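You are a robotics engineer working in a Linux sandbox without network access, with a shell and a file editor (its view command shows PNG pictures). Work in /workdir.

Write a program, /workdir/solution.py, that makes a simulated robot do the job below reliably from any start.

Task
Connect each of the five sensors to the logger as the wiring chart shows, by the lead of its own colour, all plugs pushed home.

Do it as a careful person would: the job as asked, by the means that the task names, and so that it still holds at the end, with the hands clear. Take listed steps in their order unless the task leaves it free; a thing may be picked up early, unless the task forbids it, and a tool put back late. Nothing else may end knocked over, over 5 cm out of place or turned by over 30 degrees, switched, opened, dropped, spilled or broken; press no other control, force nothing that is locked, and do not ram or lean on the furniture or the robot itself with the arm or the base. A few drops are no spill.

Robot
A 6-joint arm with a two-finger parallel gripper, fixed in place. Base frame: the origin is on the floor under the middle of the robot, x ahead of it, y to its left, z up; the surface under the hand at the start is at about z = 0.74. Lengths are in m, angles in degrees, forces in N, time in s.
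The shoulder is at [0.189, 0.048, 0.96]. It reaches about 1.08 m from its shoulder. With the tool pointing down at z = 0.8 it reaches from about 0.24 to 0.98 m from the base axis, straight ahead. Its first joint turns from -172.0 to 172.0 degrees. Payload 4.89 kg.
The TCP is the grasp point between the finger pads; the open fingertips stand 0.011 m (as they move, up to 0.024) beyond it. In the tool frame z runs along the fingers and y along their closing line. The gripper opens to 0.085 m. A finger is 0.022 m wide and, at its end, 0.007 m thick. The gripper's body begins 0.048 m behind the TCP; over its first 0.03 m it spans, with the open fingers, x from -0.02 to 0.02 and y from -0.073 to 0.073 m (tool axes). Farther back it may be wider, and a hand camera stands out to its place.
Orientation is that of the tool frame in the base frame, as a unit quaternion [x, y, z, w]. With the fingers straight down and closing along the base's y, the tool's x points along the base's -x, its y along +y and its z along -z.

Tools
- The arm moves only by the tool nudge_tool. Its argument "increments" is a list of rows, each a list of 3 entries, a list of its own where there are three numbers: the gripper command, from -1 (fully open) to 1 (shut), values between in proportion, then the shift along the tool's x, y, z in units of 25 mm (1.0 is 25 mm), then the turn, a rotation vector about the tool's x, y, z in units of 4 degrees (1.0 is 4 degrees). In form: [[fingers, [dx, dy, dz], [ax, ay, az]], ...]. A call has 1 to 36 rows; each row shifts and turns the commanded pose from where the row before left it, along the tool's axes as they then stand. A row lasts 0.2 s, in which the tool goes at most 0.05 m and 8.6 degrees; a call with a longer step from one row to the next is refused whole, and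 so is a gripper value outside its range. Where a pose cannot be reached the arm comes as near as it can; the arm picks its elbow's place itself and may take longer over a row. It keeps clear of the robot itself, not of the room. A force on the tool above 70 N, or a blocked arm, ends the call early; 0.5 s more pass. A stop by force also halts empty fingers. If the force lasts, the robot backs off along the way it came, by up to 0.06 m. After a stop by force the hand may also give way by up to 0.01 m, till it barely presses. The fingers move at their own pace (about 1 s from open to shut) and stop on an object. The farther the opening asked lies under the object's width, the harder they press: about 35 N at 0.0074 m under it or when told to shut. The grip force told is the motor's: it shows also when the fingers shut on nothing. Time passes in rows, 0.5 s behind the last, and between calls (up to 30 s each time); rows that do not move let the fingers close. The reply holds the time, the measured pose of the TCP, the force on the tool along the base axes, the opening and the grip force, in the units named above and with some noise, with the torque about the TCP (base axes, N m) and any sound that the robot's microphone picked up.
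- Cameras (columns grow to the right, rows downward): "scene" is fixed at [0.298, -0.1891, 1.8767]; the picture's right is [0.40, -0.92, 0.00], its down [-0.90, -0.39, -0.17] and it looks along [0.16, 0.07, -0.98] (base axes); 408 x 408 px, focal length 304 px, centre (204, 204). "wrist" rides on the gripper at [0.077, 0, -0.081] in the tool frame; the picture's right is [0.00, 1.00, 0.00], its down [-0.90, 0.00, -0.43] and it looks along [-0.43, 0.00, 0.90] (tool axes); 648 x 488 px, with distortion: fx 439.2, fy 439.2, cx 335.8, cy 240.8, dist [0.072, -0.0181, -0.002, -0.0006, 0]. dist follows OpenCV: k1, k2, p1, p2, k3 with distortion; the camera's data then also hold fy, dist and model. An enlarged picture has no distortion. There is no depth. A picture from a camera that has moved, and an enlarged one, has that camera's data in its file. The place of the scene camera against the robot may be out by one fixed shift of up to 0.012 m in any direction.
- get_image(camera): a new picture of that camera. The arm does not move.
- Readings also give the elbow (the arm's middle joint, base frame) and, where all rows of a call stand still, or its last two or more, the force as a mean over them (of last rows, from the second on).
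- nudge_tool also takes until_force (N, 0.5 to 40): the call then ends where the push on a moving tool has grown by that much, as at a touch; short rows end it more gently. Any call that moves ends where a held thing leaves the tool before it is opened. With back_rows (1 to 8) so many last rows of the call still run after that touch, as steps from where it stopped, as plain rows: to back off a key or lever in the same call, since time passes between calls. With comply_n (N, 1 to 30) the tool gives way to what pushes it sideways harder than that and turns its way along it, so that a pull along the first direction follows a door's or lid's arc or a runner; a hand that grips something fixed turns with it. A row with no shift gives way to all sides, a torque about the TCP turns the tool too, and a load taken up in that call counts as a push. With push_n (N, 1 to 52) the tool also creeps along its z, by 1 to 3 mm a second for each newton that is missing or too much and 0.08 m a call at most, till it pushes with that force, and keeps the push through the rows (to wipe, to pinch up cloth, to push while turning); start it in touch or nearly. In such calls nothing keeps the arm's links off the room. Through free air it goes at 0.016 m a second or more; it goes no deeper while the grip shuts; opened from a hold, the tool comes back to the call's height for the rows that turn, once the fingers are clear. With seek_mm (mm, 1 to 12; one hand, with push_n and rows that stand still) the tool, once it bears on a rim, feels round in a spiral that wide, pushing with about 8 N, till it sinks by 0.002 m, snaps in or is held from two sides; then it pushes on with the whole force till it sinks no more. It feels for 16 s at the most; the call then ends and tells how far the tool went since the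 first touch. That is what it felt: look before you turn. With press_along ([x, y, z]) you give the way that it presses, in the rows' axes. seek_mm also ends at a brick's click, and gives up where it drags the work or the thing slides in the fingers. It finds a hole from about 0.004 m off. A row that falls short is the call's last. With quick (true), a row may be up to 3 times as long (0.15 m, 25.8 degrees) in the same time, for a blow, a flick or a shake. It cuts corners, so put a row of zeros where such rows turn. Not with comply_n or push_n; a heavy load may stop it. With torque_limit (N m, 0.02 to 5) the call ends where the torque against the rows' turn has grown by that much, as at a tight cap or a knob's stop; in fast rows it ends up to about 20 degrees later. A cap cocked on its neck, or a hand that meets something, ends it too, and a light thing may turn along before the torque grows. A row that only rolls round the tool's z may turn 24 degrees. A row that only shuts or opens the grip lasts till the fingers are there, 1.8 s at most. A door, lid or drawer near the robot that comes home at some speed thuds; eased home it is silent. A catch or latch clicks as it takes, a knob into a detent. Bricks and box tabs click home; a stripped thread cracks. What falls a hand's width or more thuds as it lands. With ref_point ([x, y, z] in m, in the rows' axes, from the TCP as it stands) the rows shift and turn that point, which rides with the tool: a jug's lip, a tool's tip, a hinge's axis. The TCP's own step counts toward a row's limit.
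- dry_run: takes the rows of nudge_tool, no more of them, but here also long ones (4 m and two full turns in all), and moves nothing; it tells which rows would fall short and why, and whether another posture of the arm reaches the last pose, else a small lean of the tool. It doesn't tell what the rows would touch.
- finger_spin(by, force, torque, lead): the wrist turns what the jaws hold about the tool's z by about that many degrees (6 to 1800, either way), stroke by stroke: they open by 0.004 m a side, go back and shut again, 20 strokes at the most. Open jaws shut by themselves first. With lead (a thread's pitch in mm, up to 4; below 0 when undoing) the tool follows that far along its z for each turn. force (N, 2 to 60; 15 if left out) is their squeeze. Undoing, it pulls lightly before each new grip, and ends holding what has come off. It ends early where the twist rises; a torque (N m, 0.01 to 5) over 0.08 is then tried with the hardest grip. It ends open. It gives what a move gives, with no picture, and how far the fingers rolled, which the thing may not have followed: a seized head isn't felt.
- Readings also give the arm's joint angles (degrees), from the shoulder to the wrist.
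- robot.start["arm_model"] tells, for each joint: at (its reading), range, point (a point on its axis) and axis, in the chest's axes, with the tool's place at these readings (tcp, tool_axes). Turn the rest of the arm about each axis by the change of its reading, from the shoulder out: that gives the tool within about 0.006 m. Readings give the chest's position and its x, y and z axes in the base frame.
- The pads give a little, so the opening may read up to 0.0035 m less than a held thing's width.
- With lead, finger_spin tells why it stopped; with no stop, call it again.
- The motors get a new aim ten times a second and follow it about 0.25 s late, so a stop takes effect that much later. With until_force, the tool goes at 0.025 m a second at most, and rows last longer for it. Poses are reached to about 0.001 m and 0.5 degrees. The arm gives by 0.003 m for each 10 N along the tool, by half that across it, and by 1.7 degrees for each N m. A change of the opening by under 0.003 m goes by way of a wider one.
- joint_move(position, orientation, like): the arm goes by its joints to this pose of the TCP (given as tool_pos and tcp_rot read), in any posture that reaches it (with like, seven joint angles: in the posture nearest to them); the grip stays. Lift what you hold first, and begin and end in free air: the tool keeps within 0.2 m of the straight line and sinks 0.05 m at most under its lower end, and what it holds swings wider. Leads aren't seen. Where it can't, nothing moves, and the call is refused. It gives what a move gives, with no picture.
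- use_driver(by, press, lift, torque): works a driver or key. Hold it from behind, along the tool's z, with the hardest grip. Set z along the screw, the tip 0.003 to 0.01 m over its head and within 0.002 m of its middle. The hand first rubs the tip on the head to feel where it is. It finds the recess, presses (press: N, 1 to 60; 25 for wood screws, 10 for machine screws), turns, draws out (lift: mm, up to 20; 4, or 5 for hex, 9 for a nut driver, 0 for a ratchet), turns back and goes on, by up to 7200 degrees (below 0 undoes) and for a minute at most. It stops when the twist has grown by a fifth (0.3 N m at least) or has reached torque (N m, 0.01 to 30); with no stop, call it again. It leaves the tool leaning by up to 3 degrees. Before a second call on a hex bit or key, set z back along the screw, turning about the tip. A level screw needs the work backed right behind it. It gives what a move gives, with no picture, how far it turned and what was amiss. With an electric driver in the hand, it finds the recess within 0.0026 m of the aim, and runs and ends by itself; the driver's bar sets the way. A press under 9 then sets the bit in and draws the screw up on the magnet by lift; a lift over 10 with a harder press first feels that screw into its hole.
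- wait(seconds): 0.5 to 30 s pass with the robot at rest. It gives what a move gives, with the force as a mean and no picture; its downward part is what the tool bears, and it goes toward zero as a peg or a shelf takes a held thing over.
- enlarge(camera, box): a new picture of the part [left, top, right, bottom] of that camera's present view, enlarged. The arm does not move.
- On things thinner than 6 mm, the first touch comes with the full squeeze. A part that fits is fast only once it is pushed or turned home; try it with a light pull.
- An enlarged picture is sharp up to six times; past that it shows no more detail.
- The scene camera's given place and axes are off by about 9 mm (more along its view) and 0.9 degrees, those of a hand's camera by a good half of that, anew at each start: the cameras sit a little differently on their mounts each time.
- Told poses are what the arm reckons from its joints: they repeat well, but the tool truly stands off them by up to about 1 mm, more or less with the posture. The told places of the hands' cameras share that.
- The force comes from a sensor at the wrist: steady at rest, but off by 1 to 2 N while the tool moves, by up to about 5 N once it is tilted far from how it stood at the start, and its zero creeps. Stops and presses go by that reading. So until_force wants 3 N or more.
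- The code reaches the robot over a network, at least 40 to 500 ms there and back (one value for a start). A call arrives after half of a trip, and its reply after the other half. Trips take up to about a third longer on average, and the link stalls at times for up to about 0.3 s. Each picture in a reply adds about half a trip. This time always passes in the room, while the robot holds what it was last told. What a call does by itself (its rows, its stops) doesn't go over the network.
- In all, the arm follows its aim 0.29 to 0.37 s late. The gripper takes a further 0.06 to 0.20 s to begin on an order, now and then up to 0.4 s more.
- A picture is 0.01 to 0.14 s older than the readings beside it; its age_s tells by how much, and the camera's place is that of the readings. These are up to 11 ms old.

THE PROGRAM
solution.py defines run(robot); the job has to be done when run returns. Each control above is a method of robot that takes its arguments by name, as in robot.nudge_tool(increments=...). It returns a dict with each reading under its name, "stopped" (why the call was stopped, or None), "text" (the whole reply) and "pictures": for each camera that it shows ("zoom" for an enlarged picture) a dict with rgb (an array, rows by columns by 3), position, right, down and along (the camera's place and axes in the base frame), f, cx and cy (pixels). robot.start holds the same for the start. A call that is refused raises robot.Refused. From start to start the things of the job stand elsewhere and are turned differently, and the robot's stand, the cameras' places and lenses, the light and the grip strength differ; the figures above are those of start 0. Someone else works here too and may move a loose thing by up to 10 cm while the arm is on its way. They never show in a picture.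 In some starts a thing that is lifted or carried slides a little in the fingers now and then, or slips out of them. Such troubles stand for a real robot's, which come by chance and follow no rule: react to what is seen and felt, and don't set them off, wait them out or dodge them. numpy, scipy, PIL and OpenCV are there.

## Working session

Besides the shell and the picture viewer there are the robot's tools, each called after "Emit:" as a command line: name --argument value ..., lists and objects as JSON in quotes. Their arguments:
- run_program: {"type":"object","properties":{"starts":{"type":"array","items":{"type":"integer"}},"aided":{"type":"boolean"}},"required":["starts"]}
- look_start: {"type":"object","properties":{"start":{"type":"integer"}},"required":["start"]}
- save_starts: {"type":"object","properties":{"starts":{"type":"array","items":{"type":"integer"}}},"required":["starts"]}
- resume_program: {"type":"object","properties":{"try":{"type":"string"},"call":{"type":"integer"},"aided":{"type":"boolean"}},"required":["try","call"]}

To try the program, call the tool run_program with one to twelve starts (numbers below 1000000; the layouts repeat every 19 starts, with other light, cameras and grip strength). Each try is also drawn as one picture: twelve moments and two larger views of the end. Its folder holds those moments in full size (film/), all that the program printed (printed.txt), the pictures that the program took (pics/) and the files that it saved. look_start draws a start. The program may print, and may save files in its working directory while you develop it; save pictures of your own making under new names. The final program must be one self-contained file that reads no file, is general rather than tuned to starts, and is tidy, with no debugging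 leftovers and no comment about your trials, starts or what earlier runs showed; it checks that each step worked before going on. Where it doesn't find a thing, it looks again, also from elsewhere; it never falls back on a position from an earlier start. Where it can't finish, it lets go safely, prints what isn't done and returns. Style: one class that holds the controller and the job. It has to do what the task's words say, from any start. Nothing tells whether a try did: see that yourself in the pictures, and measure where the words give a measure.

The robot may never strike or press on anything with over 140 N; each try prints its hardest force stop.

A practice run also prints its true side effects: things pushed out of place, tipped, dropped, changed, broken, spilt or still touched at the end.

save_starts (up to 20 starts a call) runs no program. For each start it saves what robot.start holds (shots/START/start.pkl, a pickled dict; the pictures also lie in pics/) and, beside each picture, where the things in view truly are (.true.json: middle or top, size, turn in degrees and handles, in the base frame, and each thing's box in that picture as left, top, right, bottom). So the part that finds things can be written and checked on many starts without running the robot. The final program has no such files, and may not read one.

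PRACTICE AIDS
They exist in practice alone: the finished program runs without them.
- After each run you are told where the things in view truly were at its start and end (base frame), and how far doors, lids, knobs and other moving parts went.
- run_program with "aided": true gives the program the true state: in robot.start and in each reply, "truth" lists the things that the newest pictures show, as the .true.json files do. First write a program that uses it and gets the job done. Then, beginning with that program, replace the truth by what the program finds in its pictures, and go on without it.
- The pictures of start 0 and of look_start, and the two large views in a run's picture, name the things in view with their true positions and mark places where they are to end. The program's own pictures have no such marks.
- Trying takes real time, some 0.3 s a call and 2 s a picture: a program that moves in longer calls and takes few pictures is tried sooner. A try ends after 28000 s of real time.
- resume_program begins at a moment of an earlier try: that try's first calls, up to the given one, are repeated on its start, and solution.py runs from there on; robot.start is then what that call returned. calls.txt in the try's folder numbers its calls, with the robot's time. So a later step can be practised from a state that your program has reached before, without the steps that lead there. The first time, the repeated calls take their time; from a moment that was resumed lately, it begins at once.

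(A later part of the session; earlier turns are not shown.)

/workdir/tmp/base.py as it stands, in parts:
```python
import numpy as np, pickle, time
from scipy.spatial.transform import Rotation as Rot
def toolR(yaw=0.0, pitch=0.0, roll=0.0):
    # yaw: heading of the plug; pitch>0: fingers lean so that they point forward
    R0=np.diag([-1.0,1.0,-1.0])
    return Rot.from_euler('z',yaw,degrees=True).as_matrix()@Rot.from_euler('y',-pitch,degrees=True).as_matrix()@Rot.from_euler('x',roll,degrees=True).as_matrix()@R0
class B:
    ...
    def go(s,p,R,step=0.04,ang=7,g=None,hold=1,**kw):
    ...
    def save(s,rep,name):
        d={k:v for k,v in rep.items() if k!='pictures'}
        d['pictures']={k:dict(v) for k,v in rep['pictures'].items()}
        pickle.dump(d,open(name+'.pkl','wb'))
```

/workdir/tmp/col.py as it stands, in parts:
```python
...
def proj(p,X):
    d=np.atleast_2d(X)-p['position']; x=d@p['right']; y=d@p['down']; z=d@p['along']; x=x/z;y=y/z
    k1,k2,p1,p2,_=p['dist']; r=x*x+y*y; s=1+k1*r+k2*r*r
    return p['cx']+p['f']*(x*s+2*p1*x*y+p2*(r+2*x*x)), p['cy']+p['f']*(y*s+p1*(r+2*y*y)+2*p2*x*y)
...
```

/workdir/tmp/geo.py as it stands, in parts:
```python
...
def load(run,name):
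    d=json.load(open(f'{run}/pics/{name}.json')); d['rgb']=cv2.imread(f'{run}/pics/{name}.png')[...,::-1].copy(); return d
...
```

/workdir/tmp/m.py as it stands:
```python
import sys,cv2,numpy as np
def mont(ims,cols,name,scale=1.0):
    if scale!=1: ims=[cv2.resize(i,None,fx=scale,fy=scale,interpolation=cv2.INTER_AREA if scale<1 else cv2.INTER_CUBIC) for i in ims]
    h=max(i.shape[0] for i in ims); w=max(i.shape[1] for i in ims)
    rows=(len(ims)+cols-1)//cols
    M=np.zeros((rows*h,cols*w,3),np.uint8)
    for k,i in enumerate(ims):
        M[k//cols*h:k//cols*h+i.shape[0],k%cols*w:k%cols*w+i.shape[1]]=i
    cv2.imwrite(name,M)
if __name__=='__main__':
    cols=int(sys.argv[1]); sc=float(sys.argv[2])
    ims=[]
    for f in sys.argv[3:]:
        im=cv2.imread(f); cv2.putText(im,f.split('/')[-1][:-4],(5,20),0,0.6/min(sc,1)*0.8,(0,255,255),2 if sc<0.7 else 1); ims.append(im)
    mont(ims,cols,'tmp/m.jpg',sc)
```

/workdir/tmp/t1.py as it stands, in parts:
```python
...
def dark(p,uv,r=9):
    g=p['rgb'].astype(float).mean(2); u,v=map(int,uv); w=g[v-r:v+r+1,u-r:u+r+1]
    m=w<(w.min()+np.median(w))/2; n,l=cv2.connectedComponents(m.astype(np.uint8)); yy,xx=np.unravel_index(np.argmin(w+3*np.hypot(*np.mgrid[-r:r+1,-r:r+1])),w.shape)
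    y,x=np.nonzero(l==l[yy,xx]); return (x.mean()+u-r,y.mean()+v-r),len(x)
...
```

View /workdir/tmp/m.jpg

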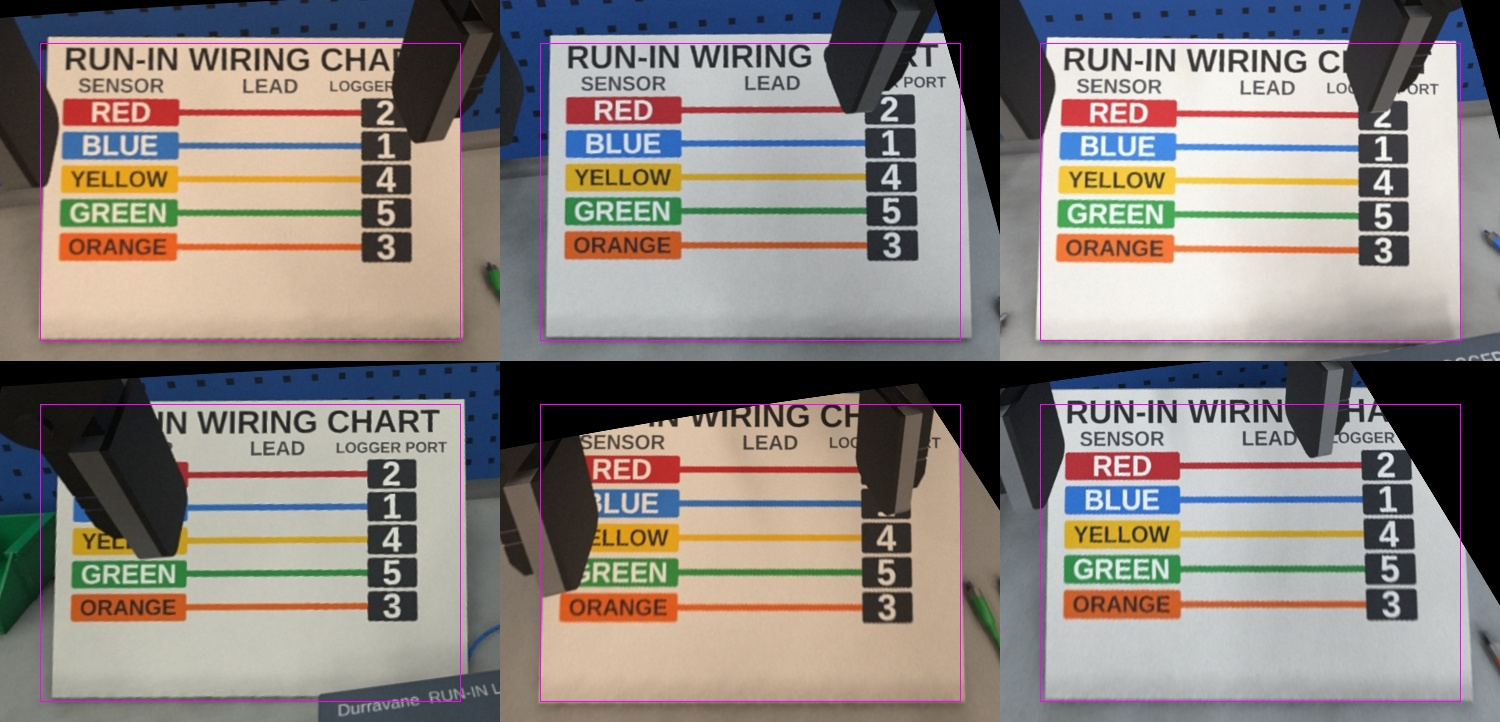

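```bash
cd /workdir; mkdir -p src; cat > tmp/dig.py <<'E'
import pickle,sys,numpy as np,cv2
sys.path.insert(0,'tmp')
from col import proj
d=pickle.load(open(f'runs/006_start22/v01.pkl','rb')); p=d['pictures']['wrist']
t=dict(centre=[0.888,-0.112,0.873],yaw=-99)
a=np.radians(t['yaw']+90); n=np.array([np.cos(a),np.sin(a),0]); l=np.array([-np.sin(a),np.cos(a),0])
foot=np.array(t['centre'])-n*0.0965; foot[2]=0.74
lean=np.radians(27); up=n*np.sin(lean)+np.array([0,0,np.cos(lean)])
out={}
for dig,h in zip((2,1,4,5,3),(0.227,0.194,0.160,0.127,0.094)):
    X=foot+np.arange(h+0.0135,h-0.0135,-0.00025)[:,None,None]*up+np.arange(-0.142+0.018,-0.142-0.018,-0.00025)[None,:,None]*l
    u,v=proj(p,X.reshape(-1,3)); im=cv2.remap(p['rgb'],u.reshape(X.shape[:2]).astype('f4'),v.reshape(X.shape[:2]).astype('f4'),1)[...,1]
    m=(im>115).astype('u1'); n_,lab,st,_=cv2.connectedComponentsWithStats(m); k=1+np.argmax(st[1:,4]); x,y,w,hh,_=st[k]
    g=cv2.resize((lab==k)[y:y+hh,x:x+w].astype('f4'),(7,9),interpolation=cv2.INTER_AREA)
    out[dig]=[''.join('#' if q>0.6 else '+' if q>0.3 else '.' for q in r) for r in g]; print(dig,w,hh)
for r in range(9): print('"'+'  '.join(out[k][r] for k in range(1,6))+'",')
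E
python3 tmp/dig.py
cat > src/p1_head.py <<'E'
"""Connect five sensors to a logger, each by the lead of its own colour, as the wiring chart shows.

Everything is found with the wrist camera. Lengths are in metres, angles in degrees, forces in
newtons. A hand pose is the place of the TCP and (heading, pitch, roll): at zero the fingers point
down, close along y, and the camera looks from behind the hand toward +x.
"""
import itertools
from types import SimpleNamespace

import cv2
import numpy as np
from scipy import ndimage, optimize, sparse
from scipy.sparse.csgraph import dijkstra
from scipy.spatial.transform import Rotation

UP = np.array([0.0, 0.0, 1.0])

COLOURS = ("red", "orange", "yellow", "green", "blue")
HUE_BANDS = ((-25, 8), (8, 30), (30, 62), (95, 165), (200, 235))

# The devices, measured from the middle of their row of sockets: (back, left, up) from and to.
SOCKET_HEIGHT = 0.042
SENSOR_PITCH, PORT_PITCH = 0.042, 0.039
SENSOR_SOLIDS = (((0.0, -0.102, -0.042), (0.036, 0.102, 0.016)),
                 ((0.034, -0.122, -0.042), (0.044, 0.122, 0.022)),
                 ((0.04, -0.095, -0.042), (0.09, 0.095, 0.011)),
                 ((0.004, -0.122, -0.042), (0.09, 0.122, -0.035)))
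LOGGER_SOLIDS = (((0.0, -0.11, -0.042), (0.083, 0.11, 0.037)),
                 ((0.012, -0.128, -0.042), (0.07, 0.128, -0.036)))

# The chart: a leaning sheet. Places on it are (left, up) from the middle of its foot.
CHART_WIDTH, CHART_LENGTH, CHART_DEPTH, CHART_LEAN = 0.42, 0.3, 0.195, 28.0
CHART_ROWS = (0.226, 0.193, 0.160, 0.127, 0.094)
CHART_LABEL, CHART_BOX = (0.073, 0.190), (-0.160, -0.112)

DIGITS = ("..###..  .#####.  ...###.  ######+  .#####.",
          "+####..  ##+.+##  ...###.  ##++++.  ##+.+##",
          "+.+##..  ....+##  ..#+##.  ##.....  ....+##",
          "..+##..  ....##+  .##.##.  ######.  ..+###.",
          "..+##..  ...###.  +#..##.  ##+.+##  ..+###+",
          "..+##..  .+##+..  ##++##+  .....##  .....##",
          "..+##..  +##....  #######  ++...##  ++...##",
          "++###++  ###++++  ....##.  ##+++##  ###+###",
          "#######  #######  ....##.  .#####.  .#####.")


class Trouble(Exception):
    """A step did not work as planned."""


def unit(vector):
    return vector / (np.linalg.norm(vector, axis=-1, keepdims=True) + 1e-12)


def wrap(angle):
    return (angle + 180.0) % 360.0 - 180.0


def heading_of(vector):
    return float(np.degrees(np.arctan2(vector[1], vector[0])))


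def turn(heading, pitch=0.0, roll=0.0):
    """Axes (forward, left, up) as columns; a positive pitch raises the forward axis."""
    return Rotation.from_euler("ZYX", [heading, -pitch, roll], degrees=True).as_matrix()


def tool_axes(angles):
    return turn(*angles) * [-1.0, 1.0, -1.0]


def corners(low, high):
    return np.array(list(itertools.product(*zip(low, high))), float)


def disc(radius):
    size = 2 * int(round(radius)) + 1
    return cv2.getStructuringElement(cv2.MORPH_ELLIPSE, (size, size))


def solid(points):
    """A convex body: its corners and the planes that bound it."""
    return SimpleNamespace(points=points, planes=np.unique(ConvexHull(points).equations.round(6), axis=0))


def distance_to(solids, points):
    """Distance of each point from the nearest body; it errs on the short side."""
    gaps = [(points @ body.planes[:, :3].T + body.planes[:, 3]).max(-1) for body in solids]
    return np.min(gaps, axis=0) if gaps else np.ones(points.shape[:-1])


def project(view, points):
    """Pixel (column, row) of points in the base frame; far outside for what is not in sight."""
    local = (np.asarray(points) - view.eye) @ view.axes
    depth = np.maximum(local[..., 2], 1e-4)
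    x, y = local[..., 0] / depth, local[..., 1] / depth
    k1, k2, p1, p2 = view.dist[:4]
    r2 = x * x + y * y
    bend = np.minimum(r2, 1.2)
    gain = 1 + k1 * bend + k2 * bend * bend
    near = r2 < 1.2
    u = view.lens[0, 0] * (x * gain + near * (2 * p1 * x * y + p2 * (r2 + 2 * x * x)))
    v = view.lens[1, 1] * (y * gain + near * (p1 * (r2 + 2 * y * y) + 2 * p2 * x * y))
    return np.clip(np.stack([u + view.lens[0, 2], v + view.lens[1, 2]], -1), -2e4, 2e4)


def sample(image, pixels, smooth=True):
    """The image at an array of pixels, zero outside it."""
    grid = pixels.astype(np.float32).reshape(-1, pixels.shape[-2], 2)
    values = cv2.remap(image, grid, None, cv2.INTER_LINEAR if smooth else cv2.INTER_NEAREST)
    return values.reshape(pixels.shape[:-1] + image.shape[2:])


def plane_grid(centre, row_axis, column_axis, half_height, half_width, step):
    rows = np.arange(-round(half_height / step), round(half_height / step) + 1) * step
    columns = np.arange(-round(half_width / step), round(half_width / step) + 1) * step
    return centre + rows[:, None, None] * row_axis + columns[None, :, None] * column_axis


def colour_labels(rgb, least=0.42):
    """Index into COLOURS for each pixel of a white-balanced image, -1 where it has none of them."""
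    hue, saturation, value = cv2.split(cv2.cvtColor(rgb, cv2.COLOR_RGB2HSV))
    hue = (hue + 40) % 360 - 40
    labels = np.full(hue.shape, -1, np.int8)
    strong = (saturation > least) & (saturation * value > 0.07)
    for index, (low, high) in enumerate(HUE_BANDS):
        labels[strong & (hue >= low) & (hue < high)] = index
    return labels


def read_digits(patches):
    """The numbers 1 to 5 shown, once each, by five upright patches of light print on dark."""
    ink = np.array([[{"#": 1.0, "+": 0.5, ".": 0.0}[c] for c in row.replace(" ", "")] for row in DIGITS])
    shapes = [unit((shape - shape.mean()).ravel()) for shape in np.hsplit(ink, 5)]
    match = np.zeros((5, 5))
    for index, patch in enumerate(patches):
        level = (np.percentile(patch, 25) + np.percentile(patch, 96)) / 2
        count, parts, stats, middles = cv2.connectedComponentsWithStats((patch > level).astype(np.uint8))
        if count < 2:
            continue
        off_centre = np.linalg.norm(middles[1:] / patch.shape[::-1] - 0.5, axis=1)
        best = 1 + np.argmax(stats[1:, 4] * np.exp(-(off_centre / 0.25) ** 2))
        x, y, width, height, _ = stats[best]
        glyph = (parts[y:y + height, x:x + width] == best).astype(np.float32)
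        glyph = cv2.resize(glyph, (7, 9), interpolation=cv2.INTER_AREA)
        match[index] = [unit((glyph - glyph.mean()).ravel()) @ shape for shape in shapes]
    rows, numbers = optimize.linear_sum_assignment(-match)
    if np.sum((match.argmax(1) == numbers) & (match[rows, numbers] > 0.6)) < 4:
        return None
    return [int(number) + 1 for number in numbers]
E
sed -i 's/^from scipy.spatial.transform import Rotation/from scipy.spatial import ConvexHull\nfrom scipy.spatial.transform import Rotation/' src/p1_head.py
cat tmp/base.py > solution.py; cat >> solution.py <<'E'
def run(robot):
    b=B(robot)
    sc=robot.start['pictures']['scene']
    P=np.array([0.45,-0.42,1.0])
    d=P+[0,0,0.07]-sc['position']; u=sc['cx']+sc['f']*(d@sc['right'])/(d@sc['along']); v=sc['cy']+sc['f']*(d@sc['down'])/(d@sc['along'])
    h=0.125*sc['f']/(d@sc['along']); az=np.degrees(np.arctan2(d[1],d[0])); el=np.degrees(np.arctan2(-d[2],np.hypot(d[0],d[1])))
    print(az,el)
    for g,R in ((0.35,toolR(az,el)),(0.35,toolR(az-90,0,-el)),(-1,toolR(az,el))):
        b.go(P,R,g=g,hold=3); r=robot.enlarge(camera='scene',box=[u-h,v-h,u+h,v+h]); r2=dict(b.last); r2['pictures']=r['pictures']; b.save(r2,'g%d'%b.n); b.n+=1
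        robot.get_image(camera='wrist')
E
```

```text
2 69 98
1 68 100
4 78 96
5 69 96
3 69 98
".+###..  .####+.  .#####.  ...###.  ######+",
"#####..  ######+  ###+##+  ..+###.  ##++...",
"#++##..  +#..+##  .+..+##  ..####.  ##+....",
"..###..  ....##+  ...+##.  .##.##.  ######.",
"..+##..  ...###.  ..####.  .#+.##.  ###+###",
"..+##..  .+##+..  ....+##  ##++##+  ....+##",
"..+##..  .##+...  ##...##  #######  ++..+##",
"++###++  #######  #######  ....##.  ######+",
"#######  #######  .#####.  ....##.  .####+.",
```

Emit:
run_program --starts '[18]' --aided true

```text
start 18: the program ran to its end; ended at 14 s after 9 calls; force stops 0; side effects: none; picture: runs/007_start18/film.png
truly, at the start (base frame, m): red lead middle [0.555, 0.064, 0.743]; red plug middle [0.687, 0.072, 0.747], turned -70.0 degrees; red plug middle [0.701, 0.03, 0.747], turned -71.0 degrees; blue lead middle [0.593, -0.606, 0.743]; blue plug middle [0.734, -0.561, 0.747], turned -81.0 degrees; blue plug middle [0.741, -0.605, 0.747], turned -81.0 degrees; yellow lead middle [0.521, 0.158, 0.743]; yellow plug middle [0.669, 0.165, 0.747], turned -96.0 degrees; yellow plug middle [0.665, 0.121, 0.747], turned -96.0 degrees; green lead middle [0.482, -0.683, 0.743]; green plug middle [0.63, -0.685, 0.747], turned -99.0 degrees; green plug middle [0.623, -0.729, 0.747], turned -99.0 degrees; orange lead middle [0.593, -0.302, 0.756]; orange plug middle [0.64, -0.412, 0.747], turned -128.0 degrees; orange plug middle [0.613, -0.446, 0.747], turned -128.0 degrees; wiring chart middle [0.832, -0.315, 0.873], turned -90.0 degrees
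truly, at the end (base frame, m): red lead middle [0.555, 0.064, 0.743]; red plug middle [0.687, 0.072, 0.747], turned -70.0 degrees; red plug middle [0.701, 0.03, 0.747], turned -71.0 degrees; blue lead middle [0.593, -0.606, 0.743]; blue plug middle [0.734, -0.561, 0.747], turned -81.0 degrees; blue plug middle [0.741, -0.605, 0.747], turned -81.0 degrees; yellow lead middle [0.521, 0.158, 0.743]; yellow plug middle [0.669, 0.165, 0.747], turned -96.0 degrees; yellow plug middle [0.665, 0.121, 0.747], turned -96.0 degrees; green lead middle [0.482, -0.683, 0.743]; green plug middle [0.63, -0.685, 0.747], turned -99.0 degrees; green plug middle [0.623, -0.729, 0.747], turned -99.0 degrees; orange lead middle [0.593, -0.302, 0.756]; orange plug middle [0.64, -0.412, 0.747], turned -128.0 degrees; orange plug middle [0.613, -0.446, 0.747], turned -128.0 degrees; wiring chart middle [0.832, -0.315, 0.873], turned -90.0 degrees
48.407674322704885 25.379890918662234
go [ 0.45 -0.42  1.  ] -> [0.4494, -0.42, 0.9997] [0.1, 0.5, 0.3] None 3.0 [] 2.24
go [ 0.45 -0.42  1.  ] -> [0.4496, -0.4197, 1.0] [1.2, -0.3, -0.3] None 8.0 [] 3.18
go [ 0.45 -0.42  1.  ] -> [0.4498, -0.4199, 0.9997] [-0.7, -0.1, 0.8] None 13.0 [] 3.41
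```

```bash
cd /workdir; cat > tmp/grp.py <<'E'
import pickle,sys,numpy as np,cv2
sys.path.insert(0,'tmp')
from m import mont
from scipy.spatial.transform import Rotation as Rot
ims=[]
for k,ax in ((0,1),(1,0),(2,1)):
    d=pickle.load(open(f'runs/007_start18/g{k}.pkl','rb')); p=d['pictures']['zoom']; R=Rot.from_quat(d['tcp_rot']).as_matrix()
    s=0.0004; a=np.arange(-0.12,0.12,s); z=np.arange(-0.2,0.04,s)
    X=np.array(d['tool_pos'])+z[:,None,None]*R[:,2]+a[None,:,None]*R[:,ax]
    q=X-p['position']; w=q@p['along']; u=p['cx']+p['f']*(q@p['right'])/w; v=p['cy']+p['f']*(q@p['down'])/w
    im=cv2.remap(p['rgb'],u.astype('f4'),v.astype('f4'),cv2.INTER_CUBIC)[...,::-1]; im=(255*(im/255.)**0.55).astype('u1').copy()
    for i in range(0,600,50):
        cv2.line(im,(i,0),(i,600),(0,200,200) if i!=300 else (0,0,255),1); cv2.line(im,(0,i),(600,i),(0,200,200) if i!=500 else (0,0,255),1)
    ims.append(im)
mont(ims,3,'tmp/m.jpg')
E
python3 tmp/grp.py
```

```text
(no output)
```

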